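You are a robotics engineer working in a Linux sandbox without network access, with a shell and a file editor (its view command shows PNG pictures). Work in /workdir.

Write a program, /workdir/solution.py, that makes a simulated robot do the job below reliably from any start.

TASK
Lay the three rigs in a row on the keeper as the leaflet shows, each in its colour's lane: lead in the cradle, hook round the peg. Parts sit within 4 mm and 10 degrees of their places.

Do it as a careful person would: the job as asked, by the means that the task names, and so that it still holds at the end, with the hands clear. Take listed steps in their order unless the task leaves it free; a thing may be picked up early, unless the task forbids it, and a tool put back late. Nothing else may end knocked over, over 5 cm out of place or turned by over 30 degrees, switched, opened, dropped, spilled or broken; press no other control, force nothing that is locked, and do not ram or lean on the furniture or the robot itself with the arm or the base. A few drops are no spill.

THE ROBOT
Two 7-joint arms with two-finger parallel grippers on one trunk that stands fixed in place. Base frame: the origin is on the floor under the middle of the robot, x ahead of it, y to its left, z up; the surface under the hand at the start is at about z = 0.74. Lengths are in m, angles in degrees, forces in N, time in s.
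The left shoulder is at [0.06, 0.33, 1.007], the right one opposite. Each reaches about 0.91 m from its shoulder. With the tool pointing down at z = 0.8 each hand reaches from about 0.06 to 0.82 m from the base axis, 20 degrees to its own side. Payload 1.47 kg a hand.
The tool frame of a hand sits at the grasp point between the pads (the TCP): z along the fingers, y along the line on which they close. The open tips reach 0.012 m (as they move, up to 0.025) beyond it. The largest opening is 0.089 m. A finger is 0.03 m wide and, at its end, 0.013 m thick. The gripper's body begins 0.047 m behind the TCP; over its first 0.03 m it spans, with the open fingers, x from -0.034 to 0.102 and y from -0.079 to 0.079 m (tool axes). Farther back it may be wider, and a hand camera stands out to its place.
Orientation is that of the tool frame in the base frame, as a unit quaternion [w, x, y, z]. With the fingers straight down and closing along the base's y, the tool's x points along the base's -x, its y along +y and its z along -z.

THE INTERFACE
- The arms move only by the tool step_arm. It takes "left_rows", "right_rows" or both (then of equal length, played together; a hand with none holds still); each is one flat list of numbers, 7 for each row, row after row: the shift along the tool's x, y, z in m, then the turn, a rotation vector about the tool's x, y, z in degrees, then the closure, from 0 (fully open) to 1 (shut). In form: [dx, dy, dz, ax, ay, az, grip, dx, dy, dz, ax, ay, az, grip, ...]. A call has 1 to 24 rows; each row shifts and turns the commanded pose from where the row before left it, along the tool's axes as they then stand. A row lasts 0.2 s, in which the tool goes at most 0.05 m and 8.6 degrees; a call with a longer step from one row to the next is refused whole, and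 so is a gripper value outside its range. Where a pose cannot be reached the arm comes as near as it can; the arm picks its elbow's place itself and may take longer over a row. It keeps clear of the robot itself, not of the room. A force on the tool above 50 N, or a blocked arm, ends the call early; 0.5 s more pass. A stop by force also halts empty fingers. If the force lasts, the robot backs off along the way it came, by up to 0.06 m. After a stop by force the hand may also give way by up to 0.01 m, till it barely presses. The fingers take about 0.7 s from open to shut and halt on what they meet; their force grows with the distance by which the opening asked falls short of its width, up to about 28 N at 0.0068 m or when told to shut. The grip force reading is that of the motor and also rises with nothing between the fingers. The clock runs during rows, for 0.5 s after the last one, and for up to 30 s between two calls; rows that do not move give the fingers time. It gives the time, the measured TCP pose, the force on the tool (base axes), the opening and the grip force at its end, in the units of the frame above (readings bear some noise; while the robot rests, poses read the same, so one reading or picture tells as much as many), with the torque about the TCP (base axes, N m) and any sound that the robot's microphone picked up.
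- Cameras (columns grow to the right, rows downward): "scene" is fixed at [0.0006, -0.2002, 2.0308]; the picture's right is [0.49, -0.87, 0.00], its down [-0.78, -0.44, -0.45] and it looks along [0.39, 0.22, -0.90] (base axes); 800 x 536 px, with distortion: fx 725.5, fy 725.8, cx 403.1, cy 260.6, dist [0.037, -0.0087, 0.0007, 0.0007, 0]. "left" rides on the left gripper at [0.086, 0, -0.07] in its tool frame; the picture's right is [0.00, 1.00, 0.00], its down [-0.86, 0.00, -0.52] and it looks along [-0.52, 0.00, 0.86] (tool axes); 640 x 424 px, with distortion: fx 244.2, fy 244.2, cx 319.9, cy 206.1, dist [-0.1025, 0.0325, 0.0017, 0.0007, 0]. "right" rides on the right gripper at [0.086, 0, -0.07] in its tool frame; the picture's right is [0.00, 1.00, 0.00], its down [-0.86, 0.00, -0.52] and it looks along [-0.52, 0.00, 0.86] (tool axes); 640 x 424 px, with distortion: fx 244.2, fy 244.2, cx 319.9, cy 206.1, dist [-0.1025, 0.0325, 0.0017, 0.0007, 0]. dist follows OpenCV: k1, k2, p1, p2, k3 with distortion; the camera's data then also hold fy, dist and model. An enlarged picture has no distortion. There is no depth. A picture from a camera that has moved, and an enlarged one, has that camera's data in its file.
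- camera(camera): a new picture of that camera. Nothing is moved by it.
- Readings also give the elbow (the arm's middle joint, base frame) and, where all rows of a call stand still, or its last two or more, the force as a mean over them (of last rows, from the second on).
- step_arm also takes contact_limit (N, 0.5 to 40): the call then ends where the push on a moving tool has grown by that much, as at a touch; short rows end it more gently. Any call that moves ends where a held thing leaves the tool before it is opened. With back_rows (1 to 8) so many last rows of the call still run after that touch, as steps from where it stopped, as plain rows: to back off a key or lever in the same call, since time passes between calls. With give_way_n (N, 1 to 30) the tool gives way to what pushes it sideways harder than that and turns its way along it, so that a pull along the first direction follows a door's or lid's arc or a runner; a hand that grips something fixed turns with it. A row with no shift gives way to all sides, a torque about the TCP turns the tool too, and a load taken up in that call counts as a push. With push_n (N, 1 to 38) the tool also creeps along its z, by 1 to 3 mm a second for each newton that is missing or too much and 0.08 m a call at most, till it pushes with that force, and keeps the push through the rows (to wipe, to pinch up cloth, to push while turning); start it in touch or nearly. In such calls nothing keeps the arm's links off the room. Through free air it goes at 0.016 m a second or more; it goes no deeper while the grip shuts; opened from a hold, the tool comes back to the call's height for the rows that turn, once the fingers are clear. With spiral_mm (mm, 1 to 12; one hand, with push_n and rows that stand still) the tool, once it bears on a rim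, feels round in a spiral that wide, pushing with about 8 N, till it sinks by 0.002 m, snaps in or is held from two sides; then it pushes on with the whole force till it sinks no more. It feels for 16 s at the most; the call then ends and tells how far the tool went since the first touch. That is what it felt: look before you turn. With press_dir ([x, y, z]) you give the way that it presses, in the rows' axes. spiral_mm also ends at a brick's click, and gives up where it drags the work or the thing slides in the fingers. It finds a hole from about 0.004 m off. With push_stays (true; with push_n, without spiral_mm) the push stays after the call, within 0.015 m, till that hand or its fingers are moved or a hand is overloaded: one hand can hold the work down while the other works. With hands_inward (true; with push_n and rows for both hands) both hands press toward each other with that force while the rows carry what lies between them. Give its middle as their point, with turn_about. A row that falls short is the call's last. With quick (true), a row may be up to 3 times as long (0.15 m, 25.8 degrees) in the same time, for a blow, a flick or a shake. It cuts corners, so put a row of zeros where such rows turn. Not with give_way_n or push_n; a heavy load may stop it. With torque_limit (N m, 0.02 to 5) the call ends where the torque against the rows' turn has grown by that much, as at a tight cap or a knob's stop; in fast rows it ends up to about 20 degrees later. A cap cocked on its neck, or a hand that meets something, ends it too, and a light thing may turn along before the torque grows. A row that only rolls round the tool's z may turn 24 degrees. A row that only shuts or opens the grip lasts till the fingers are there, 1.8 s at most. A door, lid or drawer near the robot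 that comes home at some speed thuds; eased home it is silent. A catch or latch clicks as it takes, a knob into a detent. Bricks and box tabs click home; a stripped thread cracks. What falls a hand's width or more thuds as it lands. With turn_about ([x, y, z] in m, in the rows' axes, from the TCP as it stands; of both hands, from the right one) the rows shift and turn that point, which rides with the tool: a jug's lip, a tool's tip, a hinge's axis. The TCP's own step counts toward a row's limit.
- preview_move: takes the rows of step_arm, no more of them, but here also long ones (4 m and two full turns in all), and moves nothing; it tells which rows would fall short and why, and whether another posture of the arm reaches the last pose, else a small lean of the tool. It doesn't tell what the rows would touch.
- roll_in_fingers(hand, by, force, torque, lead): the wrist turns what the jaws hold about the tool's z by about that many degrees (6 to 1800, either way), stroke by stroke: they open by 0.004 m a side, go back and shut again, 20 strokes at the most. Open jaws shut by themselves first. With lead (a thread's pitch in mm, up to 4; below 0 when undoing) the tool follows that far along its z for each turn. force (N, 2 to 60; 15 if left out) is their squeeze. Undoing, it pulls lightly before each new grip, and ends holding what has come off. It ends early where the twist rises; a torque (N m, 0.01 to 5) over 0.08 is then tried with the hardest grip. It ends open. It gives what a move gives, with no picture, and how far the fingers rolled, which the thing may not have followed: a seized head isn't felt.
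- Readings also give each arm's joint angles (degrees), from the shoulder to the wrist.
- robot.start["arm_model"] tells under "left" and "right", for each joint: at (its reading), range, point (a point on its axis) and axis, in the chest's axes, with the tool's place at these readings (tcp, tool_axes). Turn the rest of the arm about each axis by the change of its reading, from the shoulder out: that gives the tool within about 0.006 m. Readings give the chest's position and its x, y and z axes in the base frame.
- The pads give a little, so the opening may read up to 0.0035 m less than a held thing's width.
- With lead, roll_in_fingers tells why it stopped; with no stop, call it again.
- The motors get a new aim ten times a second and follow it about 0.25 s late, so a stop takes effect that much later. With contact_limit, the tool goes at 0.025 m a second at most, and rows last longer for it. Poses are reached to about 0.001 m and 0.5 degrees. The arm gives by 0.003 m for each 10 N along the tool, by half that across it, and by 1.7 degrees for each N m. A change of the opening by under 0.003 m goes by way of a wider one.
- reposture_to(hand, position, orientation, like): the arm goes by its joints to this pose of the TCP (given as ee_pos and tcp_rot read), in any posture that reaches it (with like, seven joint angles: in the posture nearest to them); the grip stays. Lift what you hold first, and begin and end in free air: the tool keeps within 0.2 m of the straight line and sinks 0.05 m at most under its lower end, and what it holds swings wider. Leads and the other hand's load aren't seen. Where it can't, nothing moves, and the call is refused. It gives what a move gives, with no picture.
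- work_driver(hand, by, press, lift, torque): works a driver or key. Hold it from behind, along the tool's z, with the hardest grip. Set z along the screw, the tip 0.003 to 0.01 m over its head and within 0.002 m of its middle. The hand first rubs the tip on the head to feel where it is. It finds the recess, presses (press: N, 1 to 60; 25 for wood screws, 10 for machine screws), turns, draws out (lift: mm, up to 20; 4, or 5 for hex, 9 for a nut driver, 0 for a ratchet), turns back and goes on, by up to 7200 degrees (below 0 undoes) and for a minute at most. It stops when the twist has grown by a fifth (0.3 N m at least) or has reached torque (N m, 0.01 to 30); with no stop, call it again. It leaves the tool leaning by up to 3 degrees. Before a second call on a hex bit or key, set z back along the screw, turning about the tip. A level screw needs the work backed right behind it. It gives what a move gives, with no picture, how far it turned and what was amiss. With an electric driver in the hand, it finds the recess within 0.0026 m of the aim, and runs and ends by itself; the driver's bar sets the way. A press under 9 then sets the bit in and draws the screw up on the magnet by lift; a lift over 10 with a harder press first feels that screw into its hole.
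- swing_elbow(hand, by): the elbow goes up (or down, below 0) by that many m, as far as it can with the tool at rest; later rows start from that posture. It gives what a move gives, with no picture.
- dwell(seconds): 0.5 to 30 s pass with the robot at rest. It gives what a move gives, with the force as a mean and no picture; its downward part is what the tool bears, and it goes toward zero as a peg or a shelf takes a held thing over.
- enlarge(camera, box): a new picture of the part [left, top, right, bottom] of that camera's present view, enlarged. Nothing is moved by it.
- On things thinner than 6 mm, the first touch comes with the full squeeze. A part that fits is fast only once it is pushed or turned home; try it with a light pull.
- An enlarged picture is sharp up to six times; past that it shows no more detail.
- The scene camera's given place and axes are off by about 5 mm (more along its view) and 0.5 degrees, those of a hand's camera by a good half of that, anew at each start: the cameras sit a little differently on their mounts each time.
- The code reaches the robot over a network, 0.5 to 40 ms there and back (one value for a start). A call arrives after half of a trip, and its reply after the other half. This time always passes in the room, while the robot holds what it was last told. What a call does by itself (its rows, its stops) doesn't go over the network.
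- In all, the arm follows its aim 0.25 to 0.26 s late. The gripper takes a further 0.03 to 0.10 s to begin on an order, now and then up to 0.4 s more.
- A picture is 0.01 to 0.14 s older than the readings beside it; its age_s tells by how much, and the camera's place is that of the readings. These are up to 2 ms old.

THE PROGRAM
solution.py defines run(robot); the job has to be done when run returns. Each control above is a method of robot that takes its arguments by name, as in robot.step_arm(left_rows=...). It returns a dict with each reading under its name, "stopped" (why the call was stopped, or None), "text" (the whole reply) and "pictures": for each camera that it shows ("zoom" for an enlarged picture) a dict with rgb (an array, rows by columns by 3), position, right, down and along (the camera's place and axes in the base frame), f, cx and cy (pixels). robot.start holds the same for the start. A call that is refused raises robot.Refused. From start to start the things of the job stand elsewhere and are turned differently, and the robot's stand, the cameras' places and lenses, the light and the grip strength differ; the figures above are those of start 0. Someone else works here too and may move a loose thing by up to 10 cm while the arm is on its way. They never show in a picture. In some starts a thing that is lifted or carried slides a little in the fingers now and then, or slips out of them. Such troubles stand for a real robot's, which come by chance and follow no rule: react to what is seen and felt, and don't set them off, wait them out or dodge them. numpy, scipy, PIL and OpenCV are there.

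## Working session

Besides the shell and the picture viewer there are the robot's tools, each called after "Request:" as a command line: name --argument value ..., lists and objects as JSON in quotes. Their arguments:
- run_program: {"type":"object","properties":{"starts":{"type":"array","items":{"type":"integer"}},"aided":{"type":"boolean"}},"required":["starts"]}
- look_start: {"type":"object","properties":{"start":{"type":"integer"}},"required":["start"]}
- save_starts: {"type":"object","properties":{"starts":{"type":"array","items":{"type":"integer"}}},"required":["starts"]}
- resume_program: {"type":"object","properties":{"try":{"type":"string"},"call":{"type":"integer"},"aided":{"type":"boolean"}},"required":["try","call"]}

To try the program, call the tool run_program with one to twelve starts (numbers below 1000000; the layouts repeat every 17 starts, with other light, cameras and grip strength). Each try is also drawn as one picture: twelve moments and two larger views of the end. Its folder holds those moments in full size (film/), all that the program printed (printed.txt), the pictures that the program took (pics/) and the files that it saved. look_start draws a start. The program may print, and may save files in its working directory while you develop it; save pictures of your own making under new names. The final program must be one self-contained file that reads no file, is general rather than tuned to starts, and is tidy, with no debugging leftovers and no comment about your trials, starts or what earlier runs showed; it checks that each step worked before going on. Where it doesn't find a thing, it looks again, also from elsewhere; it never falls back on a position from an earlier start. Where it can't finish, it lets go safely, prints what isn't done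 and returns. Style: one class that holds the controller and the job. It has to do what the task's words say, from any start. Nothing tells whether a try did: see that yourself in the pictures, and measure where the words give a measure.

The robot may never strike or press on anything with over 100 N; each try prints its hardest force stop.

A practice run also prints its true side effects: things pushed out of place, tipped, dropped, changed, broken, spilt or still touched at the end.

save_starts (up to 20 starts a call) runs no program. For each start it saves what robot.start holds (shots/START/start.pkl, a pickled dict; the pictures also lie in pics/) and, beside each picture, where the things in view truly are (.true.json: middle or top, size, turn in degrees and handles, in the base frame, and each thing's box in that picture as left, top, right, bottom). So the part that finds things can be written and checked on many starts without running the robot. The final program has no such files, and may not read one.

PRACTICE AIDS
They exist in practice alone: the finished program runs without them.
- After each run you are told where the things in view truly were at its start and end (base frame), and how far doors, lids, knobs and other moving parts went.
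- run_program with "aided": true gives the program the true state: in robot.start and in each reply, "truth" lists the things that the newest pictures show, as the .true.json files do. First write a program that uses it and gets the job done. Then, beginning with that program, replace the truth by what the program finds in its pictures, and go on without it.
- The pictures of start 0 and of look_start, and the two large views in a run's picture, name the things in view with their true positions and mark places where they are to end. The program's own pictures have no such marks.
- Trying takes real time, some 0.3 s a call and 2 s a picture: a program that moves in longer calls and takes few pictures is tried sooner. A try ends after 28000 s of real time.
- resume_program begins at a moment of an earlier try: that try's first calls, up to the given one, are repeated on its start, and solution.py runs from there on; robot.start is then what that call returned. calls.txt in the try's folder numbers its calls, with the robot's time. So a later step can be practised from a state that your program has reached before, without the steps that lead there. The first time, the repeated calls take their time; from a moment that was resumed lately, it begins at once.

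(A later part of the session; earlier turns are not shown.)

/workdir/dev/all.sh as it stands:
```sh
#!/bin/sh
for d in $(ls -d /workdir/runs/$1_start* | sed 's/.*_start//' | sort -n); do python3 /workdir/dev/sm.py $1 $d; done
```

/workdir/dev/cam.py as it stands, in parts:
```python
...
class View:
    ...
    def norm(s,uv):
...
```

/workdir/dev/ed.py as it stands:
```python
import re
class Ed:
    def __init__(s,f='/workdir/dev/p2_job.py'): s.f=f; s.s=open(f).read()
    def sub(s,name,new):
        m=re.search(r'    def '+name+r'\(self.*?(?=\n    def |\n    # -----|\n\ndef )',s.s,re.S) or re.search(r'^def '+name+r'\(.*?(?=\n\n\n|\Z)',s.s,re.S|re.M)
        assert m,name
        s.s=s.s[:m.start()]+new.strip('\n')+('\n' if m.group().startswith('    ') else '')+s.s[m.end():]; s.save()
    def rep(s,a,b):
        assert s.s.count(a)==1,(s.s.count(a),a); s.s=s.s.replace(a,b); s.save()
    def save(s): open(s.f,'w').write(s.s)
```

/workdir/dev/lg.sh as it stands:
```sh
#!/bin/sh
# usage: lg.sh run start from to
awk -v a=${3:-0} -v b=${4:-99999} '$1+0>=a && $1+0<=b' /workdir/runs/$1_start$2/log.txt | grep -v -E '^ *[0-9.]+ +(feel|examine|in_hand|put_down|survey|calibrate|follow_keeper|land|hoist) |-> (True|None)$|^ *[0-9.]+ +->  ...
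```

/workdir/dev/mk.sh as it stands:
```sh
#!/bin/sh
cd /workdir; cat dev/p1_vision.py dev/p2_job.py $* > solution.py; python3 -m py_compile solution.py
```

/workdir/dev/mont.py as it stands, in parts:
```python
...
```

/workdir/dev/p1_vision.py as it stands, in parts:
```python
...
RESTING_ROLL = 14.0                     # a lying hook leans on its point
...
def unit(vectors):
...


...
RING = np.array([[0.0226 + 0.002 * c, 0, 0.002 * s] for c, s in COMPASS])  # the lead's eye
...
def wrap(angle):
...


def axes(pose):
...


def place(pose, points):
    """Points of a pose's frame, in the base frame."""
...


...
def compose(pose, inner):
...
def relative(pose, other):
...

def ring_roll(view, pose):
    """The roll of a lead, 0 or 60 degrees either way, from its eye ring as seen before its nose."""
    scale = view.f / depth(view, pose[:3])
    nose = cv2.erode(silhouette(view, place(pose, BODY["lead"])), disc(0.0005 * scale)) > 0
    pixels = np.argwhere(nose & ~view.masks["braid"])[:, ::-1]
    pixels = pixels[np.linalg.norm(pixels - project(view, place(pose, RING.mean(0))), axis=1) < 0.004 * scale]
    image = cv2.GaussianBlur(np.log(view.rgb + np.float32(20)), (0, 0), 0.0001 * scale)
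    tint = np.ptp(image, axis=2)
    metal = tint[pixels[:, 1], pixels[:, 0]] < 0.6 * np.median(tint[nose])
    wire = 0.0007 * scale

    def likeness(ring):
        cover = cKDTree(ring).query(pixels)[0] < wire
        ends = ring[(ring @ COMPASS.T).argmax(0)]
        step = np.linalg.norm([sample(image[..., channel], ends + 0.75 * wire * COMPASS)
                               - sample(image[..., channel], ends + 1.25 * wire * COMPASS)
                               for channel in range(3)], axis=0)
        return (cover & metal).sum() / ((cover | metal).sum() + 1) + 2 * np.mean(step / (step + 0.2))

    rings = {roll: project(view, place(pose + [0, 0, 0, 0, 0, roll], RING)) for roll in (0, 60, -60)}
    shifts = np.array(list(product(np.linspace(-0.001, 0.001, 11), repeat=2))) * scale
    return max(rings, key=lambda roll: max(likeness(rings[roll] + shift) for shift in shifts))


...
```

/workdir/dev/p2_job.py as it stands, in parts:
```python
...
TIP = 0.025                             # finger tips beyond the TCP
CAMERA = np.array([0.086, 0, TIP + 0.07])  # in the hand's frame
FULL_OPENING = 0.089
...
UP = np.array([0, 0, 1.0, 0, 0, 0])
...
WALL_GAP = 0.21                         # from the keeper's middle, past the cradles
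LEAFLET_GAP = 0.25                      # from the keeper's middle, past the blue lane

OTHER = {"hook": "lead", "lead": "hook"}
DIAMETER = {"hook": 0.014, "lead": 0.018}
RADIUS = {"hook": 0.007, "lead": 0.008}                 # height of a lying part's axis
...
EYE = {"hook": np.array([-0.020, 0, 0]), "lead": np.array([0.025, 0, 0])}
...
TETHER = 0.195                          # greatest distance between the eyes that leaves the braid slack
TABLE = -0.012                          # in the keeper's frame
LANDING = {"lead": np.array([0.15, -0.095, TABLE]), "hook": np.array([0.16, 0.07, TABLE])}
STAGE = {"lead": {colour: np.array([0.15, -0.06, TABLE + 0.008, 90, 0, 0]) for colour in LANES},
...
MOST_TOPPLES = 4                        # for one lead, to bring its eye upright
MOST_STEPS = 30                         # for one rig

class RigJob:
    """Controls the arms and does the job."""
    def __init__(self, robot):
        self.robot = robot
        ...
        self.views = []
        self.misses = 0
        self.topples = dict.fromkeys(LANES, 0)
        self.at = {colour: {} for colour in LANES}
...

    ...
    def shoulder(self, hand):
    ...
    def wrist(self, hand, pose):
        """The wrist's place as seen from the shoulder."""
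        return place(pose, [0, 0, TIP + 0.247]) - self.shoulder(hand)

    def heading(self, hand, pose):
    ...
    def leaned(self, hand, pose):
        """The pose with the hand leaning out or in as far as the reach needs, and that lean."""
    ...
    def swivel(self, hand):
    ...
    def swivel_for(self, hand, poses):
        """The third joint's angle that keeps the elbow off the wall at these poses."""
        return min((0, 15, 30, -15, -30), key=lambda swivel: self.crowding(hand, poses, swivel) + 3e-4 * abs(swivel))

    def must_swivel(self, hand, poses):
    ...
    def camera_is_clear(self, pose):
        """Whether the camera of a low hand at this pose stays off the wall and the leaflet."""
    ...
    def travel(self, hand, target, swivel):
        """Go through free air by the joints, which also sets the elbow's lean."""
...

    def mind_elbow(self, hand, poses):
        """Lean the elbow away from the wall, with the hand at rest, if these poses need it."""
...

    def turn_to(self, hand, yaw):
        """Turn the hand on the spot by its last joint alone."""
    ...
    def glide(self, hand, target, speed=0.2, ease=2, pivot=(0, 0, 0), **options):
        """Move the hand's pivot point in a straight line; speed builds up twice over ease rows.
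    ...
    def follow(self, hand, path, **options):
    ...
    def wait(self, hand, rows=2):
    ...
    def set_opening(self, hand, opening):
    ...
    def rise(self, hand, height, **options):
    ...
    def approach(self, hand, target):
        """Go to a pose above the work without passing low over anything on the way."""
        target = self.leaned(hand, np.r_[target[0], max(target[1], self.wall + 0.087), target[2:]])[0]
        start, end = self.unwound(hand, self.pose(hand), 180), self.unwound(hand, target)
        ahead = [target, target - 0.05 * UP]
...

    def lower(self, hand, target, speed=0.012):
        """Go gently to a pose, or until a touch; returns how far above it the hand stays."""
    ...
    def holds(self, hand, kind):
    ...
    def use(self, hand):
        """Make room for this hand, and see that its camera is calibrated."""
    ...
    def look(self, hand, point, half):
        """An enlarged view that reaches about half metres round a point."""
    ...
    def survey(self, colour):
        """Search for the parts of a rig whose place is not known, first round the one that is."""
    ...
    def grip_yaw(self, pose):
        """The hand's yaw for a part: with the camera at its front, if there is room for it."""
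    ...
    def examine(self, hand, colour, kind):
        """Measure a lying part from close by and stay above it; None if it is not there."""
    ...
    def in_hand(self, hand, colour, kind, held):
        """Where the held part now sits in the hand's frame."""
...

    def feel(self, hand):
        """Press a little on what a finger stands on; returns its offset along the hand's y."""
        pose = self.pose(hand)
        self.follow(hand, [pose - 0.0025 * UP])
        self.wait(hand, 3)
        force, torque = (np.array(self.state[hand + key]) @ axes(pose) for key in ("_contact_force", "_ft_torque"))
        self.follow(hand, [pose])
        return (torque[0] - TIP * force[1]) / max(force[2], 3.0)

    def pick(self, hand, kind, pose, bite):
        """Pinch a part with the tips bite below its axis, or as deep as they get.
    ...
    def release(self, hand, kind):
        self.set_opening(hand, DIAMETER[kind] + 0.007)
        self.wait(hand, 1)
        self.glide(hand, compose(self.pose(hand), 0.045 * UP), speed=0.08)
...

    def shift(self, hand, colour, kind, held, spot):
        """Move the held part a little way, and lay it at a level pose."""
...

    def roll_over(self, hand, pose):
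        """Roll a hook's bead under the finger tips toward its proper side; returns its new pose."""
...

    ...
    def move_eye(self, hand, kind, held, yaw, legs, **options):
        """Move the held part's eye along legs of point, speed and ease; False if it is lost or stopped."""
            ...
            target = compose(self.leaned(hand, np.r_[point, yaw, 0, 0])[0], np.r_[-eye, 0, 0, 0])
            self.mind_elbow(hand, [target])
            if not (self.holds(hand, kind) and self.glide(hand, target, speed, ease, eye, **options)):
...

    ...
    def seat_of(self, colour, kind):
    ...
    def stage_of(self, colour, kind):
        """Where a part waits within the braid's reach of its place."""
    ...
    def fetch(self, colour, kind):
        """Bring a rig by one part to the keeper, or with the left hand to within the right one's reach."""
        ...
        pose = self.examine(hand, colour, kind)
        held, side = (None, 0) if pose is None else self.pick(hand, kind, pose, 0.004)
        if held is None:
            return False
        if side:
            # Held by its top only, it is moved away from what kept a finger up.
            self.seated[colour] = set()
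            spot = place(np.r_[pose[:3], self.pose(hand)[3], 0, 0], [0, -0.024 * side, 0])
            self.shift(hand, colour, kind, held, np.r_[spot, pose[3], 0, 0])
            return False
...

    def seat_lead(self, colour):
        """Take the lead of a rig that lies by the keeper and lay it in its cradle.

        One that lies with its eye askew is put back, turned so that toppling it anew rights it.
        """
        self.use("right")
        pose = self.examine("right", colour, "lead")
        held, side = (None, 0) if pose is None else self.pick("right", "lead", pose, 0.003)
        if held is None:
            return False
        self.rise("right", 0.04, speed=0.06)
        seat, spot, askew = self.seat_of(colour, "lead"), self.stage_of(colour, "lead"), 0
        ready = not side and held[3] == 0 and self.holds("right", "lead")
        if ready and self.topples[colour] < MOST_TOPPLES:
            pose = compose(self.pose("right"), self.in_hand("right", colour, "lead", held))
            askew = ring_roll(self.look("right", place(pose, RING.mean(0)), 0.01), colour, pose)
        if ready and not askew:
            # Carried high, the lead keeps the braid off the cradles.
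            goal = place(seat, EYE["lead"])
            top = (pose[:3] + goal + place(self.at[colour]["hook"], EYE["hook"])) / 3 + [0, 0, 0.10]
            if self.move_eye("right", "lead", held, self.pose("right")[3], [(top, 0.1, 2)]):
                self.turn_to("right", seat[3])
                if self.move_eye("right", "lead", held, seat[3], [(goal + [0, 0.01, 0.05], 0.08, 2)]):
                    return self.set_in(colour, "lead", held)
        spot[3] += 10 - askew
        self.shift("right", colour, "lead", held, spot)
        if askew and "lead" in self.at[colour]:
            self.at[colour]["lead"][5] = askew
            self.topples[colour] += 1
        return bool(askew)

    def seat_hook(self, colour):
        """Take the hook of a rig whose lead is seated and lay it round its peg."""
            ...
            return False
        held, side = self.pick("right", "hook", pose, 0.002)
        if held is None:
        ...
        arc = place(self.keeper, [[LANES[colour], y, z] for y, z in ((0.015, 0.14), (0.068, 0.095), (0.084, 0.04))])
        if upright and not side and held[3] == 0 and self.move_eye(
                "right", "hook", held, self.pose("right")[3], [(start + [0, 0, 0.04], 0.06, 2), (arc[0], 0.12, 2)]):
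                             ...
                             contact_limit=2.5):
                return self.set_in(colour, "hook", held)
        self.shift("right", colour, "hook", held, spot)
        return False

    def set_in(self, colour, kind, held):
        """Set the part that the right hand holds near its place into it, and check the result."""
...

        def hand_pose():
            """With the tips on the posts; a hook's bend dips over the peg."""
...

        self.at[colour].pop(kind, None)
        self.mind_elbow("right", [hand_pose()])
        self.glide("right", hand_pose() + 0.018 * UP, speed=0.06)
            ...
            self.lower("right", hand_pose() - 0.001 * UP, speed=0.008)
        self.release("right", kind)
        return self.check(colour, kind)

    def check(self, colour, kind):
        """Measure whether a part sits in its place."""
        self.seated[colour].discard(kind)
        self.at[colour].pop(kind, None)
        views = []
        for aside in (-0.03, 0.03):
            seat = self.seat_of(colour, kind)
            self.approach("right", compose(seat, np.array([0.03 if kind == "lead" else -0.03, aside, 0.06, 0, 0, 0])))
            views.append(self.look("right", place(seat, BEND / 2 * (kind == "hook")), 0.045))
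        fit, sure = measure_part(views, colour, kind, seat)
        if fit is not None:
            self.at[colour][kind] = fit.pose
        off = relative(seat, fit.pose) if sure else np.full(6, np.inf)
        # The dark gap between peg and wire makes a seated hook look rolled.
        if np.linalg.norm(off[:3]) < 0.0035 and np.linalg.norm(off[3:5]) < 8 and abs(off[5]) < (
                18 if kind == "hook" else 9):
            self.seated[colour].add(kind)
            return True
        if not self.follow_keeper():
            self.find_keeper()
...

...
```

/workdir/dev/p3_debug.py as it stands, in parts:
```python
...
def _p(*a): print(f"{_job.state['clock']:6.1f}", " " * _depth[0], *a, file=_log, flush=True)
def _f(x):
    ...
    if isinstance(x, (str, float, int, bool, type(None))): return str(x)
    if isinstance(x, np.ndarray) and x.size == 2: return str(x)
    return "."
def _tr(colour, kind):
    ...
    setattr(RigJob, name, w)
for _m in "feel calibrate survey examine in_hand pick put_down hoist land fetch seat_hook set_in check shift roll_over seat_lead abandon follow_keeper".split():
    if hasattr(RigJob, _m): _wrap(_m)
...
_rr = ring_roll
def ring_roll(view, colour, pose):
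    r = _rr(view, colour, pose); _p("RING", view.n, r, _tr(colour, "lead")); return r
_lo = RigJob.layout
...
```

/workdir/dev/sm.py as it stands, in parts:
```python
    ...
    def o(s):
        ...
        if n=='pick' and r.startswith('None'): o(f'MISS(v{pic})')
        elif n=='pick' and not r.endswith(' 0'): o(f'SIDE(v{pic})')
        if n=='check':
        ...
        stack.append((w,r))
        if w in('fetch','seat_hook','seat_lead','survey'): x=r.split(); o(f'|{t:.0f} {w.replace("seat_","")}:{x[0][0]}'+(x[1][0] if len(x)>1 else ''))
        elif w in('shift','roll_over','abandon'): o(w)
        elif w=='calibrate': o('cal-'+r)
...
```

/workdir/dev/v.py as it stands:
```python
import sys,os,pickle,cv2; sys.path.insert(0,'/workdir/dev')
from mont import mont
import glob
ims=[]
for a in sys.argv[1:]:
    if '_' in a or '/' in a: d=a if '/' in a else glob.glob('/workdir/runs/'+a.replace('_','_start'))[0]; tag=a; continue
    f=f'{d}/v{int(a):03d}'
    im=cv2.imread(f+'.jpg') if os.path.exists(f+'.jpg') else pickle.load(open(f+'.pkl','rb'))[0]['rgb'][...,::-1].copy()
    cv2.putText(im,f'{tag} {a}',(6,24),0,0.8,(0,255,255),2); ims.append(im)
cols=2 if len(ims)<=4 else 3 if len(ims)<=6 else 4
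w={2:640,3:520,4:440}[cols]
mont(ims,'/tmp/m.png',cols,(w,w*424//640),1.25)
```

View /workdir/runs/018_start1/pics/000_scene.png

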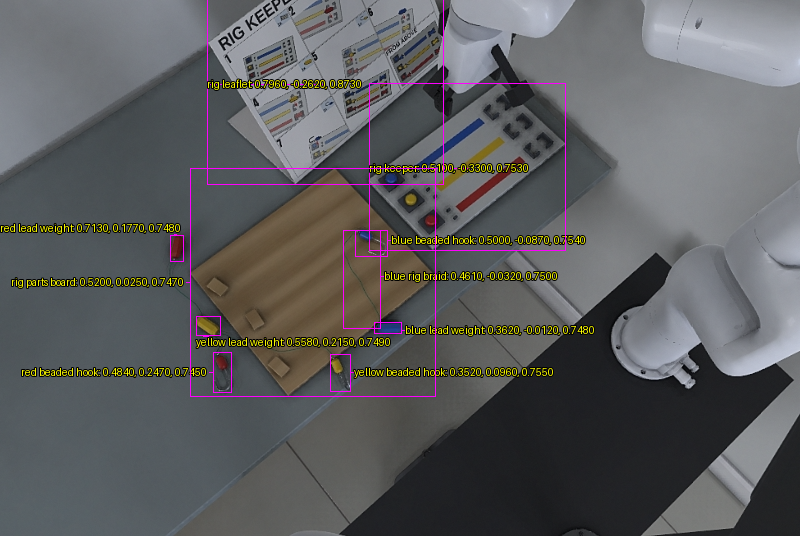

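```bash
cd /workdir/dev; cat > /tmp/e2.py <<'EOF'
import sys; sys.path.insert(0,'/workdir/dev')
from ed import Ed
e=Ed()
e.rep('''LEAFLET_GAP = 0.25                      # from the keeper's middle, past the blue lane
''','''LEAFLET_GAP = 0.27                      # from the keeper's middle, past the blue lane
EDGE_GAP = 0.14                         # from the keeper's middle, as near to the table's edge as is safe
''')
e.rep('''CAMERA = np.array([0.086''','''WRIST = np.array([0, 0, TIP + 0.247])   # in the hand's frame
CAMERA = np.array([0.086''')
e.rep('place(pose, [0, 0, TIP + 0.247]) - self.shoulder(hand)','place(pose, WRIST) - self.shoulder(hand)')
e.rep('"lead": np.array([0.15, -0.095, TABLE])','"lead": np.array([0.16, -0.095, TABLE])')
e.rep('''MOST_STEPS = 30 ''','''MOST_NUDGES = 3                         # for a part that does not lie true in its place
MOST_STEPS = 30 ''')
e.rep('''        self.misses = 0
        self.topples''','''        self.misses = self.nudges = 0
        self.topples''')
e.rep('min((0, 15, 30, -15, -30), key','min((0, 15, -15), key')
e.sub('mind_elbow','''
    def mind_elbow(self, hand, target):
        """Lean the elbow away from the wall, with the hand at rest, if the way to this pose needs it."""
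        poses = [self.pose(hand), target]
        for _ in range(2):
            if self.must_swivel(hand, poses):
                now = self.swivel(hand)
                self.travel(hand, poses[0], np.clip(self.swivel_for(hand, poses), now - 32, now + 32))
''')
e.rep('self.mind_elbow(hand, [target])','self.mind_elbow(hand, target)')
e.rep('self.mind_elbow("right", [hand_pose()])','self.mind_elbow("right", hand_pose())')
e.rep('''        target = self.leaned(hand, np.r_[target[0], max(target[1], self.wall + 0.087), target[2:]])[0]
''','''        too_near = self.wall + 0.087 - min(target[1], place(target, WRIST)[1])
        target = self.leaned(hand, target + [0, max(too_near, 0), 0, 0, 0, 0])[0]
''')
e.sub('feel','''
    def feel(self, hand):
        """Press a little on what a finger stands on; returns the level direction away from it."""
        pose = self.pose(hand)
        self.follow(hand, [pose - 0.0025 * UP])
        self.wait(hand, 3)
        force, torque = (np.array(self.state[hand + key]) @ axes(pose) for key in ("_contact_force", "_ft_torque"))
        self.follow(hand, [pose])
        return unit(axes(pose) @ [torque[1] + TIP * force[0], TIP * force[1] - torque[0], 0] * [1, 1, 0])
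''')
e.sub('pick','''
    def pick(self, hand, colour, kind, pose, bite):
        """Pinch a part with the tips bite below its axis, or as deep as they get.

        Returns the part's pose in the hand, or None, and the way out from what kept a finger up, or None.
        A part that cannot be pinched for that is drawn out that way.
        """
        yaw = self.grip_yaw(pose)
        along = np.sign(np.cos(np.radians(yaw - pose[3])))
        roll = 7 if kind == "hook" else np.clip(pose[5], -10, 10)
        grip = np.r_[pose[:3], yaw, along * np.clip(pose[4], -12, 12) / 2, along * roll]
        grip = compose(self.leaned(hand, grip)[0], -bite * UP)
        self.closure[hand] = 1 - (DIAMETER[kind] + (0.009, 0.015)[self.misses % 2]) / FULL_OPENING
        self.turn_to(hand, yaw)
        reached, way_out = -np.inf, None
        if self.glide(hand, compose(grip, 0.02 * UP), speed=0.12):
            reached = bite - self.lower(hand, grip)
            way_out = self.feel(hand) if reached < bite / 2 else None
        if reached > -0.004:
            if reached < bite - 0.001:
                self.follow(hand, [self.pose(hand) + 0.0006 * UP])
            self.set_opening(hand, 0)
            self.wait(hand)
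        if self.holds(hand, kind):
            self.misses = 0
            held = relative(self.pose(hand), pose)
            return np.r_[held[0], 0, held[2], 0 if along > 0 else 180, held[4:]], way_out
        self.release(hand, kind)
        if way_out is None:
            self.misses += 1
        else:
            stroke = 0.03 * way_out
            stroke[0] = max(stroke[0], min(self.keeper[0] - EDGE_GAP - pose[0], 0))
            self.rub(hand, kind, pose, stroke, yaw)
            self.at[colour][kind] = pose + np.r_[0.7 * stroke, 0, 0, 0]
        return None, None
''')
e.rep('''        self.set_opening(hand, DIAMETER[kind] + 0.007)
''','''        if self.closure[hand] == 1:
            self.set_opening(hand, max(DIAMETER[kind], self.state[hand + "_width"]) + 0.007)
''')
e.sub('roll_over','''
    def rub(self, hand, kind, pose, stroke, yaw):
        """Bear on a lying part's top with the shut finger tips, and draw them along by a stroke."""
        start = self.leaned(hand, np.r_[pose[:3] - stroke / 4 + [0, 0, RADIUS[kind]], yaw, 0, 0])[0]
        self.closure[hand] = 1.0
        self.turn_to(hand, yaw)
        if self.glide(hand, start + 0.016 * UP, speed=0.06) and self.lower(hand, start - 0.004 * UP) < 0.010:
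            shares = np.linspace(0, 1, 8 + int(np.linalg.norm(stroke) / 0.005))
            self.follow(hand, self.pose(hand) + np.outer(shares, np.r_[stroke, 0, 0, 0]), push_n=3.5)
        self.rise(hand, 0.045, speed=0.08)
        self.closure[hand] = 0.0

    def roll_over(self, hand, pose):
        """Roll a hook's bead under the finger tips toward its proper side; returns its new pose."""
        turn = min((RESTING_ROLL - pose[5]) % 360, 125)
        stroke = -2 * RADIUS["hook"] * np.radians(turn + 10) * axes(np.r_[pose[:4], 0, 0])[:, 1]
        yaw = min(pose[3] + 90, pose[3] - 90, key=lambda yaw: abs(wrap(yaw - self.heading(hand, pose)))
                  + 180 * (not self.camera_is_clear(np.r_[pose[:3], yaw, 0, 0])))
        self.rub(hand, "hook", np.r_[place(pose, [-0.002, 0, 0]), pose[3:]], stroke, yaw)
        return np.r_[pose[:3] + stroke / 2, pose[3], 0, pose[5] + turn]
''')
e.rep('''        held, side = (None, 0) if pose is None else self.pick(hand, kind, pose, 0.004)
        if held is None:
            return False
        if side:
''','''        held, way_out = (None, None) if pose is None else self.pick(hand, colour, kind, pose, 0.004)
        if held is None:
            return False
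        if way_out is not None:
''')
e.rep('''            spot = place(np.r_[pose[:3], self.pose(hand)[3], 0, 0], [0, -0.024 * side, 0])
''','''            spot = pose[:3] + 0.024 * way_out
            if spot[0] < self.keeper[0] - EDGE_GAP:
                spot = pose[:3] + [0.06, 0, 0.009]
''')
e.sub('seat_lead','''
    def seat_lead(self, colour):
        """Take the lead of a rig that lies by the keeper and lay it in its cradle.

        One that lies with its eye askew is put back, turned so that toppling it anew rights it.
        """
        self.use("right")
        pose = self.examine("right", colour, "lead")
        held, way_out = (None, None) if pose is None else self.pick("right", colour, "lead", pose, 0.003)
        if held is None:
            return False
        self.rise("right", 0.04, speed=0.06)
        seat, spot, askew = self.seat_of(colour, "lead"), self.stage_of(colour, "lead"), 0
        tied = "hook" in self.seated[colour]
        ready = (way_out is None or tied) and held[3] == 0 and self.holds("right", "lead")
        if ready and not tied and self.topples[colour] < MOST_TOPPLES:
            pose = compose(self.pose("right"), self.in_hand("right", colour, "lead", held))
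            askew = ring_roll(self.look("right", place(pose, RING.mean(0)), 0.01), pose)
        if ready and not askew:
            # Brought in from the front, the lead keeps the braid off the cradles.
            self.turn_to("right", seat[3])
            if self.move_eye("right", "lead", held, seat[3], [(place(seat, EYE["lead"] + [0.03, 0, 0.045]), 0.08, 2)]):
                return self.set_in(colour, "lead", held)
        spot[3] += 10 - askew
        self.shift("right", colour, "lead", held, spot)
        if askew and "lead" in self.at[colour]:
            self.at[colour]["lead"][5] = askew
            self.topples[colour] += 1
        return bool(askew)
''')
e.rep('held, side = self.pick("right", "hook", pose, 0.002)','held, way_out = self.pick("right", colour, "hook", pose, 0.002)')
e.rep('if upright and not side and held[3] == 0','if upright and way_out is None and held[3] == 0')
e.rep('''                return self.set_in(colour, "hook", held)
''','''                return self.set_in(colour, "hook", held) and self.check(colour, "lead")
''')
e.rep('''        self.release("right", kind)
        return self.check(colour, kind)
''','''        self.release("right", kind)
        self.nudges = 0
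        return self.check(colour, kind)

    def nearly_seated(self, colour, kind):
        off = relative(self.seat_of(colour, kind), self.at[colour][kind])
        return (np.abs(off) < [0.03 if kind == "lead" else 0.012, 0.007, 0.012, 25, 30, 45]).all()

    def nudge(self, colour, kind):
        """Press home a part that has caught on the rim of its place."""
        self.use("right")
        pose, seat = self.at[colour][kind], self.seat_of(colour, kind)
        self.approach("right", np.r_[pose[:3], seat[3:]] + 0.05 * UP)
        self.rub("right", kind, pose, (seat[:3] - pose[:3]) * [1, 1, 0], seat[3])
        self.nudges += 1
        return self.check(colour, kind)
''')
e.rep('''            self.seated[colour].add(kind)
''','''            self.seated[colour].add(kind)
            self.nudges = 0
''')
e.sub('lay','''
    def step(self, colour, failures):
        """Take the next step that a rig needs; returns whether it brought the rig further."""
        at, kind = self.at[colour], "hook" if "lead" in self.seated[colour] else "lead"
        caught = kind in at and self.nearly_seated(colour, kind)
        if caught and self.nudges < MOST_NUDGES:
            return self.nudge(colour, kind)
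        if kind == "hook" and "hook" in at and failures < 8:
            return self.seat_hook(colour)
        cradle = place(self.seat_of(colour, "lead"), EYE["lead"])
        if (len(at) == 2 and np.linalg.norm(place(at["hook"], EYE["hook"]) - cradle) < TETHER and not caught
                and ("hook" in self.seated[colour] or (abs(wrap(at["lead"][5])) < 45 and failures < 4))):
            return self.seat_lead(colour)
        handle = "hook" if failures % 9 < 6 else "lead"
        return self.fetch(colour, handle if handle in at else OTHER[handle])

    def lay(self, colour):
        """Work on a rig until its lead and then its hook are seated, or it is not to be found."""
        failures = 0
        for _ in range(MOST_STEPS):
            if len(self.seated[colour]) == 2 or (failures > 3 and not self.at[colour]):
                break
            if len(self.at[colour]) < 2:
                self.survey(colour)
            failures = 0 if self.at[colour] and self.step(colour, failures) else failures + 1
''')
d=Ed('/workdir/dev/p3_debug.py')
d.rep('shift roll_over','shift rub nudge roll_over')
d.rep('''def ring_roll(view, colour, pose):
    r = _rr(view, colour, pose); _p("RING", view.n, r, _tr(colour, "lead")); return r''','''def ring_roll(view, pose):
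    r = _rr(view, pose); _p("RING", view.n, r, _tr(_col[0], "lead")); return r
_col = [None]; _lay = RigJob.lay
def _lay2(self, colour): _col[0] = colour; return _lay(self, colour)
RigJob.lay = _lay2''')
d.rep('x.size == 2','x.size in (2, 3)')
s=Ed('/workdir/dev/sm.py')
s.rep('shift roll_over seat_lead','shift rub nudge roll_over seat_lead')
s.rep("not r.endswith(' 0')","not r.endswith(' None')")
s.rep("if w in('fetch','seat_hook','seat_lead','survey')","if w in('fetch','seat_hook','seat_lead','survey','nudge')")
s.rep("elif w in('shift','roll_over','abandon'): o(w)","elif w in('shift','roll_over','abandon') or (w=='rub' and stack[-2][0]=='pick'): o(w)")
EOF
python3 /tmp/e2.py && ./mk.sh dev/p3_debug.py; grep -n "def release" -A8 p2_job.py; grep -n "def holds" -A4 p2_job.py
```

```text
412:    def release(self, hand, kind):
413-        if self.closure[hand] == 1:
414-            self.set_opening(hand, max(DIAMETER[kind], self.state[hand + "_width"]) + 0.007)
415-        self.wait(hand, 1)
416-        self.glide(hand, compose(self.pose(hand), 0.045 * UP), speed=0.08)
417-        self.closure[hand] = 0.0
418-
419-    def shift(self, hand, colour, kind, held, spot):
420-        """Move the held part a little way, and lay it at a level pose."""
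234:    def holds(self, hand, kind):
235-        narrowest, widest = WIDTH[kind]
236-        return self.closure[hand] == 1 and narrowest < self.state[hand + "_width"] < widest
237-
238-    def use(self, hand):
```

Request:
run_program --starts '[0,1,2,3]' --aided true

```text
start 0: the program ran to its end; ended at 1301 s after 1100 calls; force stops 0; side effects: none; picture: runs/019_start0/film.png
truly, at the start (base frame, m): red beaded hook middle [0.518, 0.141, 0.754], turned 152.0 degrees; red lead weight middle [0.601, 0.083, 0.757], turned 146.0 degrees; yellow beaded hook middle [0.383, 0.306, 0.745], turned 51.0 degrees; yellow lead weight middle [0.532, 0.302, 0.748], turned 0.0 degrees; blue beaded hook middle [0.408, 0.132, 0.754], turned 141.0 degrees; blue lead weight middle [0.456, 0.037, 0.757], turned 64.0 degrees; blue rig braid middle [0.45, 0.097, 0.75]; yellow rig braid middle [0.471, 0.315, 0.741]; red rig braid middle [0.557, 0.109, 0.75]; rig parts board middle [0.52, 0.075, 0.747], turned -90.0 degrees; rig keeper middle [0.51, -0.28, 0.753], turned -90.0 degrees
truly, at the end (base frame, m): red beaded hook middle [0.458, -0.163, 0.759], turned -89.0 degrees; red lead weight middle [0.449, -0.396, 0.76], turned -90.0 degrees; yellow beaded hook middle [0.513, -0.164, 0.759], turned -91.0 degrees; yellow lead weight middle [0.503, -0.396, 0.76], turned -90.0 degrees; blue beaded hook middle [0.558, -0.164, 0.768], turned -88.0 degrees; blue lead weight middle [0.556, -0.337, 0.76], turned -89.0 degrees; red rig braid middle [0.45, -0.283, 0.753]; yellow rig braid middle [0.506, -0.279, 0.753]; rig keeper middle [0.51, -0.28, 0.753], turned -90.0 degrees; blue rig braid middle [0.555, -0.223, 0.755]
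EXCEPTION
t 1301.1 pics 270 {'red': ['hook', 'lead'], 'yellow': ['hook', 'lead'], 'blue': ['hook']}

start 1: the program ran to its end; ended at 764 s after 572 calls; force stops 0; side effects: none; picture: runs/019_start1/film.png
truly, at the start (base frame, m): red beaded hook middle [0.484, 0.247, 0.745], turned -12.0 degrees; red lead weight middle [0.713, 0.177, 0.748], turned -44.0 degrees; yellow beaded hook middle [0.352, 0.096, 0.755], turned -16.0 degrees; yellow lead weight middle [0.558, 0.215, 0.749], turned 16.0 degrees; blue beaded hook middle [0.5, -0.087, 0.754], turned 24.0 degrees; blue lead weight middle [0.362, -0.012, 0.748], turned -128.0 degrees; rig keeper middle [0.51, -0.33, 0.753], turned -90.0 degrees; rig leaflet middle [0.796, -0.262, 0.873], turned -85.0 degrees; blue rig braid middle [0.461, -0.032, 0.75]; rig parts board middle [0.52, 0.025, 0.747], turned -90.0 degrees
truly, at the end (base frame, m): red beaded hook middle [0.457, -0.213, 0.759], turned -88.0 degrees; red lead weight middle [0.449, -0.448, 0.76], turned -90.0 degrees; yellow beaded hook middle [0.513, -0.214, 0.759], turned -92.0 degrees; yellow lead weight middle [0.504, -0.447, 0.76], turned -89.0 degrees; blue beaded hook middle [0.568, -0.214, 0.759], turned -91.0 degrees; blue lead weight middle [0.558, -0.447, 0.76], turned -90.0 degrees; red rig braid middle [0.45, -0.327, 0.754]; yellow rig braid middle [0.507, -0.33, 0.754]; rig keeper middle [0.51, -0.33, 0.753], turned -90.0 degrees; blue rig braid middle [0.554, -0.327, 0.753]; rig parts board middle [0.521, 0.025, 0.747], turned -90.0 degrees; rig leaflet middle [0.796, -0.262, 0.873], turned -85.0 degrees
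t 764.3 pics 100 {'red': ['hook', 'lead'], 'yellow': ['hook', 'lead'], 'blue': ['hook', 'lead']}

start 2: the program ran to its end; ended at 1308 s after 994 calls; force stops 0; side effects: none; picture: runs/019_start2/film.png
truly, at the start (base frame, m): red beaded hook middle [0.513, -0.115, 0.751], turned 146.0 degrees; red lead weight middle [0.558, 0.07, 0.748], turned -164.0 degrees; yellow beaded hook middle [0.35, 0.03, 0.754], turned -2.0 degrees; yellow lead weight middle [0.357, -0.115, 0.757], turned 31.0 degrees; blue beaded hook middle [0.562, 0.144, 0.745], turned 179.0 degrees; blue lead weight middle [0.525, -0.027, 0.748], turned 74.0 degrees; yellow rig braid middle [0.36, -0.059, 0.75]; blue rig braid middle [0.52, 0.052, 0.743]; rig parts board middle [0.372, 0.002, 0.747], turned -93.0 degrees; red rig braid middle [0.526, -0.002, 0.747]; rig leaflet middle [0.719, -0.201, 0.873], turned -90.0 degrees; rig keeper middle [0.36, -0.38, 0.753], turned -90.0 degrees
truly, at the end (base frame, m): red beaded hook middle [0.35, -0.309, 0.768], turned -128.0 degrees; red lead weight middle [0.497, -0.478, 0.748], turned -71.0 degrees; yellow beaded hook middle [0.345, -0.328, 0.758], turned -81.0 degrees; yellow lead weight middle [0.523, -0.507, 0.748], turned -74.0 degrees; blue beaded hook middle [0.526, -0.169, 0.745], turned -133.0 degrees; blue lead weight middle [0.537, -0.021, 0.748], turned 74.0 degrees; blue rig braid middle [0.53, -0.125, 0.743]; rig parts board middle [0.371, 0.002, 0.747], turned -93.0 degrees; rig keeper middle [0.36, -0.38, 0.753], turned -90.0 degrees; red rig braid middle [0.408, -0.396, 0.752]; rig leaflet middle [0.719, -0.201, 0.873], turned -90.0 degrees; yellow rig braid middle [0.442, -0.42, 0.75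]
EXCEPTION
t 1307.9 pics 145 {'red': [], 'yellow': [], 'blue': []}

start 3: the program ran to its end; ended at 705 s after 569 calls; force stops 0; side effects: red rig hook is still touched; red rig line is still touched; picture: runs/019_start3/film.png
truly, at the start (base frame, m): red beaded hook middle [0.622, 0.249, 0.753], turned -145.0 degrees; red lead weight middle [0.668, 0.096, 0.748], turned -60.0 degrees; yellow beaded hook middle [0.328, 0.077, 0.745], turned -132.0 degrees; yellow lead weight middle [0.467, 0.038, 0.757], turned 24.0 degrees; blue beaded hook middle [0.392, 0.073, 0.754], turned -169.0 degrees; blue lead weight middle [0.407, 0.037, 0.758], turned 93.0 degrees; rig keeper middle [0.46, -0.28, 0.753], turned -90.0 degrees; blue rig braid middle [0.421, 0.071, 0.751]; yellow rig braid middle [0.374, 0.064, 0.748]; rig parts board middle [0.506, 0.083, 0.747], turned -95.0 degrees; rig leaflet middle [0.834, -0.081, 0.873], turned -96.0 degrees; red rig braid middle [0.627, 0.176, 0.75]
truly, at the end (base frame, m): red beaded hook middle [0.742, 0.201, 0.745], turned 35.0 degrees; red lead weight middle [0.669, 0.233, 0.748], turned -78.0 degrees; yellow beaded hook middle [0.463, -0.165, 0.759], turned -89.0 degrees; yellow lead weight middle [0.453, -0.397, 0.76], turned -93.0 degrees; blue beaded hook middle [0.518, -0.164, 0.759], turned -90.0 degrees; blue lead weight middle [0.508, -0.397, 0.76], turned -89.0 degrees; red rig braid middle [0.715, 0.238, 0.741]; rig parts board middle [0.506, 0.083, 0.747], turned -95.0 degrees; rig leaflet middle [0.834, -0.081, 0.873], turned -96.0 degrees; yellow rig braid middle [0.478, -0.291, 0.754]; rig keeper middle [0.46, -0.28, 0.753], turned -90.0 degrees; blue rig braid middle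 [0.502, -0.286, 0.755]
EXCEPTION
t 704.9 pics 125 {'red': [], 'yellow': ['hook', 'lead'], 'blue': ['hook', 'lead']}
```

```bash
cd /workdir; dev/all.sh 019 | cut -c1-2600; tail -22 runs/019_start3/log.txt | cut -c1-200
```

```text
0: cal-right |25 survey:r |33 fetch:rh |90 lead:r ring0/t180 ok[90 t180] |132 hook:r ok[88 t0] ok[90 t180] |180 survey:y |188 fetch:yh |246 lead:y ring-60/t56 shift |275 fetch:yh |326 lead:y ring0/t0 ok[90 t0] |361 hook:y ok[89 t0] ok[90 t0] |405 survey:b |414 fetch:bh |468 lead:b ring0/t180 ok[91 t180] |506 hook:b ok[89 t0] BAD(v68)[89 t0] |567 survey:b ONLY(hook) |584 fetch:bh rub MISS(v79) |613 survey:b |623 lead:b EXAM-NONE(v86) |636 survey:b |647 lead:b EXAM-NONE(v93) |660 survey:b STOP:the arm was blocked; t |677 lead:b EXAM-NONE(v102) |697 survey:b |704 lead:b EXAM-NONE(v108) |718 survey:b |725 lead:b EXAM-NONE(v114) |737 survey:b |748 lead:b EXAM-NONE(v121) |760 survey:b STOP:the arm was blocked; t |774 lead:b EXAM-NONE(v130) |794 survey:b STOP:the arm was blocked; t |812 lead:b EXAM-NONE(v140) |823 survey:b STOP:the arm was blocked; t |835 lead:b EXAM-NONE(v148) |855 survey:b STOP:the arm was blocked; t |871 lead:b EXAM-NONE(v157) |882 survey:b STOP:the arm was blocked; t |894 lead:b EXAM-NONE(v165) |905 survey:b |913 lead:b EXAM-NONE(v171) |932 survey:b |944 lead:b EXAM-NONE(v179) |956 survey:b |964 lead:b EXAM-NONE(v185) |978 survey:b |985 lead:b EXAM-NONE(v191) |1004 survey:b STOP:the arm was blocked; t |1016 lead:b EXAM-NONE(v199) |1028 survey:b |1044 lead:b EXAM-NONE(v208) |1064 survey:b |1074 lead:b EXAM-NONE(v215) |1086 survey:b STOP:the arm was blocked; t |1103 lead:b EXAM-NONE(v224) |1114 survey:b |1125 lead:b EXAM-NONE(v231) |1137 survey:b STOP:the arm was blocked; t |1155 lead:b EXAM-NONE(v241) |1175 survey:b STOP:the arm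 was blocked; t |1187 lead:b EXAM-NONE(v249) |1198 survey:b |1206 lead:b EXAM-NONE(v255) |1220 survey:b ONLY(hook) |1238 fetch:bh rub MISS(v263) |1268 survey:b |1275 lead:b EXAM-NONE(v269) |1294 survey:b if self.state['clock'] > CAP: raise TimeoutError TimeoutError END 1301
1: cal-right |26 survey:r |35 fetch:rh |86 lead:r ring0/t0 ok[91 t0] |124 hook:r ok[92 t0] BAD(v25)[80 t13] |177 nudge:rl ok[90 t0] |190 survey:y |197 fetch:yh rub MISS(v32) |221 fetch:yh rub MISS(v34) |243 fetch:yh rub MISS(v36) |266 fetch:yh SIDE(v38) shift |293 fetch:yh |344 lead:y ring-60/t60 shift |374 fetch:yh |424 lead:y ring0/t0 ok[91 t0] |459 hook:y roll_over |478 hook:y roll_over |498 hook:y ok[88 t0] ok[91 t0] |546 survey:b |553 fetch:bh |609 lead:b ring0/t0 BAD(v78)[90 t11] |645 nudge:bl ok[90 t0] |658 hook:b ok[89 t0] ok[90 t0] ok[90 t0] ok[92 t0] ok[91 t0] ok[88 t0] ok[90 t0] ok[89 t0] END 758
2: cal-right |25 survey:r |33 fetch:rh MISS(v10) |54 fetch:rh rub MISS(v12) |83 fetch:rh |139 lead:r EXAM-NONE(v19) |152 survey:r |160 lead:r EXAM-NONE(v25) |170 survey:r |177 lead:r EXAM-NONE(v31) |195 survey:r |202 lead:r EXAM-NONE(v37) |213 survey:r |220 fetch:rh rub MISS(v41) |247 fetch:rh rub MISS(v43) |270 fetch:rl EXAM-NONE(v47) |289 survey:r |295 fetch:rl EXAM-NONE(v53) |306 survey:r |313 fetch:rl EXAM-NONE(v59) |324 survey:r |330 fetch:rh SLIP abandon |372 survey:r |380 fetch:rh F13 |433 lead:r ring60/t119 shift |465 fetch:rh |514 lead:r SIDE(v78) SLIP shift |540 survey:r |547 lead:r SIDE(v82) SLIP shift |572 survey:r |580 lead:r rub MISS(v86) |608 lead:r shift SLIP |627 survey:r |635 fetch:rh |688 lead:r SIDE(v95) SLIP shift |714 survey:r |721 lead:r rub MISS(v99) |748 lead:r rub MISS(v101) |774 lead:r rub MISS(v103) |799 fetch:rh |848 lead:r rub MISS(v108) |877 lead:r rub MISS(v110) |902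 lead:r rub MISS(v112) |928 lead:r rub MISS(v114) |950 survey:y |958 fetch:yh rub MISS(v118) |986 fetch:yh rub MISS(v120) |1013 fetch:yh rub MISS(v122) |1035 fetch:yh rub MISS(v124) |1057 fetch:yh |1106 lead:y rub MISS(v129) |1131 lead:y rub MISS(v131) |1152 lead:y rub MISS(v133) |1174 lead:y rub MISS(v135) |1200 fetch:yh rub MISS(v137) |1230 fetch:yh rub MISS(v139) |1252 fetch:yl SLIP HOIST-FAIL abandon |1273 survey:b |1281 fetch:bh rub MISS(v145) |1306 fetch:bh if self.state['clock'] > CAP: raise TimeoutError TimeoutError END 1308
3: cal-right |25 survey:r |33 fetch:rh cal-left SLIP rub SLIP MISS(v12) |68 fetch:rh SLIP MISS(v14) |86 fetch:rh EXAM-NONE(v18) |103 survey:r ONLY(lead) |128 fetch:rl EXAM-NONE(v18) |139 survey:y |149 fetch:yh |202 lead:y ring0/t180 BAD(v38)[88 t144] |239 nudge:yl ok[89 t120] |253 hook:y BAD(v49)[83 t19] BAD(v49)[83 t19] |300 nudge:yh BAD(v52)[85 t16] |315 nudge:yh ok[89 t0] |328 survey:b |341 lead:b ring0/t0 BAD(v66)[91 t0] |386 lead:b EXAM-NONE(v71) |397 survey:b STOP:the arm was blocked; t ONLY(hook) |415 fetch:bh rub MISS(v79) |445 survey:b STOP:the arm was blocked; t |454 nudge:bl ok[91 t0] |473 hook:b SIDE(v86) shift |506 hook:b roll_over |522 hook:b roll_over |543 hook:b ok[90 t0] ok[91 t0] BAD(v97)[91 t0] BAD(v102)[-144 t14] ok[87 t120] ok[91 t0] ok[91 t0] ok[90 t0] |651 survey:r ONLY(hook) |669 fetch:rh EXAM-NONE(v121) |681 survey:r |689 fetch:rh IndexError: index 709 is out of bounds for axis 1 with size 700 END 705
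  File "solution.py", line 1265, in step
    return self.fetch(colour, handle if handle in at else OTHER[handle])
           ~~~~~~~~~~^^^^^^^^^^^^^^^^^^^^^^^^^^^^^^^^^^^^^^^^^^^^^^^^^^^
  File "solution.py", line 1329, in w
    try: r = fn(self, *a, **k)
             ~~^^^^^^^^^^^^^^^
  File "solution.py", line 1120, in fetch
    landing, way, spot = self.layout(hand, colour, kind, hanging)
                         ~~~~~~~~~~~^^^^^^^^^^^^^^^^^^^^^^^^^^^^^
  File "solution.py", line 1387, in _lo2
    r = _lo(self, hand, colour, kind, hanging); _p("layout", hand, _f(hanging), "way %.0f" % np.degrees(np.arctan2(r[1][1], r[1][0])), r[0].round(3)); return r
  File "solution.py", line 1096, in layout
    return self.free_layout(hand, kind)
           ~~~~~~~~~~~~~~~~^^^^^^^^^^^^
  File "solution.py", line 1082, in free_layout
    cost = clutter(ends) + 20 * max(far - 0.64, 0)
           ~~~~~~~^^^^^^
  File "solution.py", line 537, in clutter
    return spread[at[:, 0], at[:, 1]] @ [4, 1, 1, 1, 2]
           ~~~~~~^^^^^^^^^^^^^^^^^^^^
IndexError: index 709 is out of bounds for axis 1 with size 700
```

```bash
cd /workdir; W=140 dev/lg.sh 019 0 455 570; python3 dev/v.py 019_0 55 56 57 59 60 62 63 65 68 019_1 19 20 25
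```

```text
464 fol touch [.6426 -.2098 .7435 79.9 0.8 6.7] off [-0.5 0.8 12.7] F [0.9, 0.1, 0.5] w .0137 J3 -9.9 cr .000
468 seat_lead blue
477 fit [57, 58] blue lead [.6677 -.3784 .7472 69.1 3.0 -0.8] m0.12 w1.00 TRUE [ .668 -.376 .748] 70 t180
477 pick right blue lead [.6677 -.3784 .7472 69.1 3.0 -0.8] .003
483 -> [.0010 .0000 .0049 0.0 1.3 0.3] None
486 fit [59] blue lead [.6688 -.3778 .7883 67.6 -0.7 7.0] m0.22 w1.00 TRUE [ .669 -.376 .788] 69 t180
487 RING 60 0 TRUE [ .669 -.376 .788] 69 t180
491 set_in blue lead [.0010 .0000 .0049 0.0 1.3 0.3]
493 fit [61] blue lead [.5591 -.3989 .7882 90.2 -4.1 1.8] m0.25 w1.00 TRUE [ .558 -.397 .788] 90 t178
497 fol touch [.5583 -.4014 .7639 90.1 -0.2 -0.0] off [ 0.5 -0.8 1.3] F [-0.2, -0.5, 0.7] w .0185 J3 -10.3 cr .057
500 check blue lead
505 fit [62, 63] blue lead [.5584 -.4000 .7602 270.8 -1.4 -1.8] m0.13 w1.00 TRUE [ .558 -.397 0.76 ] 91 t180
505 seat_hook blue
514 fit [64, 65] blue hook [.6374 -.2238 .7467 66.1 0.7 21.7] m0.13 w0.14 TRUE [ .6361 -.2235 .745 ] -114 t14
514 fit [64, 65] blue hook [.6375 -.2239 .7466 246.9 0.9 7.6] m0.15 w0.77 TRUE [ .6361 -.2235 .745 ] -114 t14
514 fit [64, 65] blue hook [.6375 -.2238 .7467 246.9 0.9 7.5] m0.15 w0.77 TRUE [ .6361 -.2235 .745 ] -114 t14
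514 pick right blue hook [.6375 -.2239 .7466 246.9 0.9 7.6] .002
526 -> [-.0016 .0000 .0024 0.0 0.4 0.2] None
544 set_in blue hook [-.0016 .0000 .0024 0.0 0.4 0.2]
546 fit [66] blue hook [.5594 -.1769 .7839 90.2 6.7 12.1] m0.39 w0.93 TRUE [ .559 -.1762 0.78 ] 90 t11
550 fol touch [.5590 -.1739 .7610 89.6 4.7 -8.1] off [ 1.1 -0.3 0.4] F [0.0, -0.1, 0.2] w .0135 J3 -12.5 cr .000
553 check blue hook
558 fit [67, 68] blue hook [.5590 -.1760 .7595 89.4 1.1 -5.3] m0.20 w0.86 TRUE [ .5586 -.176 .759 ] 89 t0
558 check blue lead
565 fol None [.5306 -.3700 .8232 90.0 0.5 -0.2] off [ 2. -0.8 3.6] F [-0.3, -0.2, 0.5] w .0882 J3 -15.4 cr .049
566 follow_keeper
567 keeper 71 [.5036 -.2798 .7516 -0.1 0.0 0.0] [ 0. 2.5 -3.9] [-0.15 0.1 -0.14] 0.30 [0.51, -0.28, .753]
567 -> False
567 -> False
```

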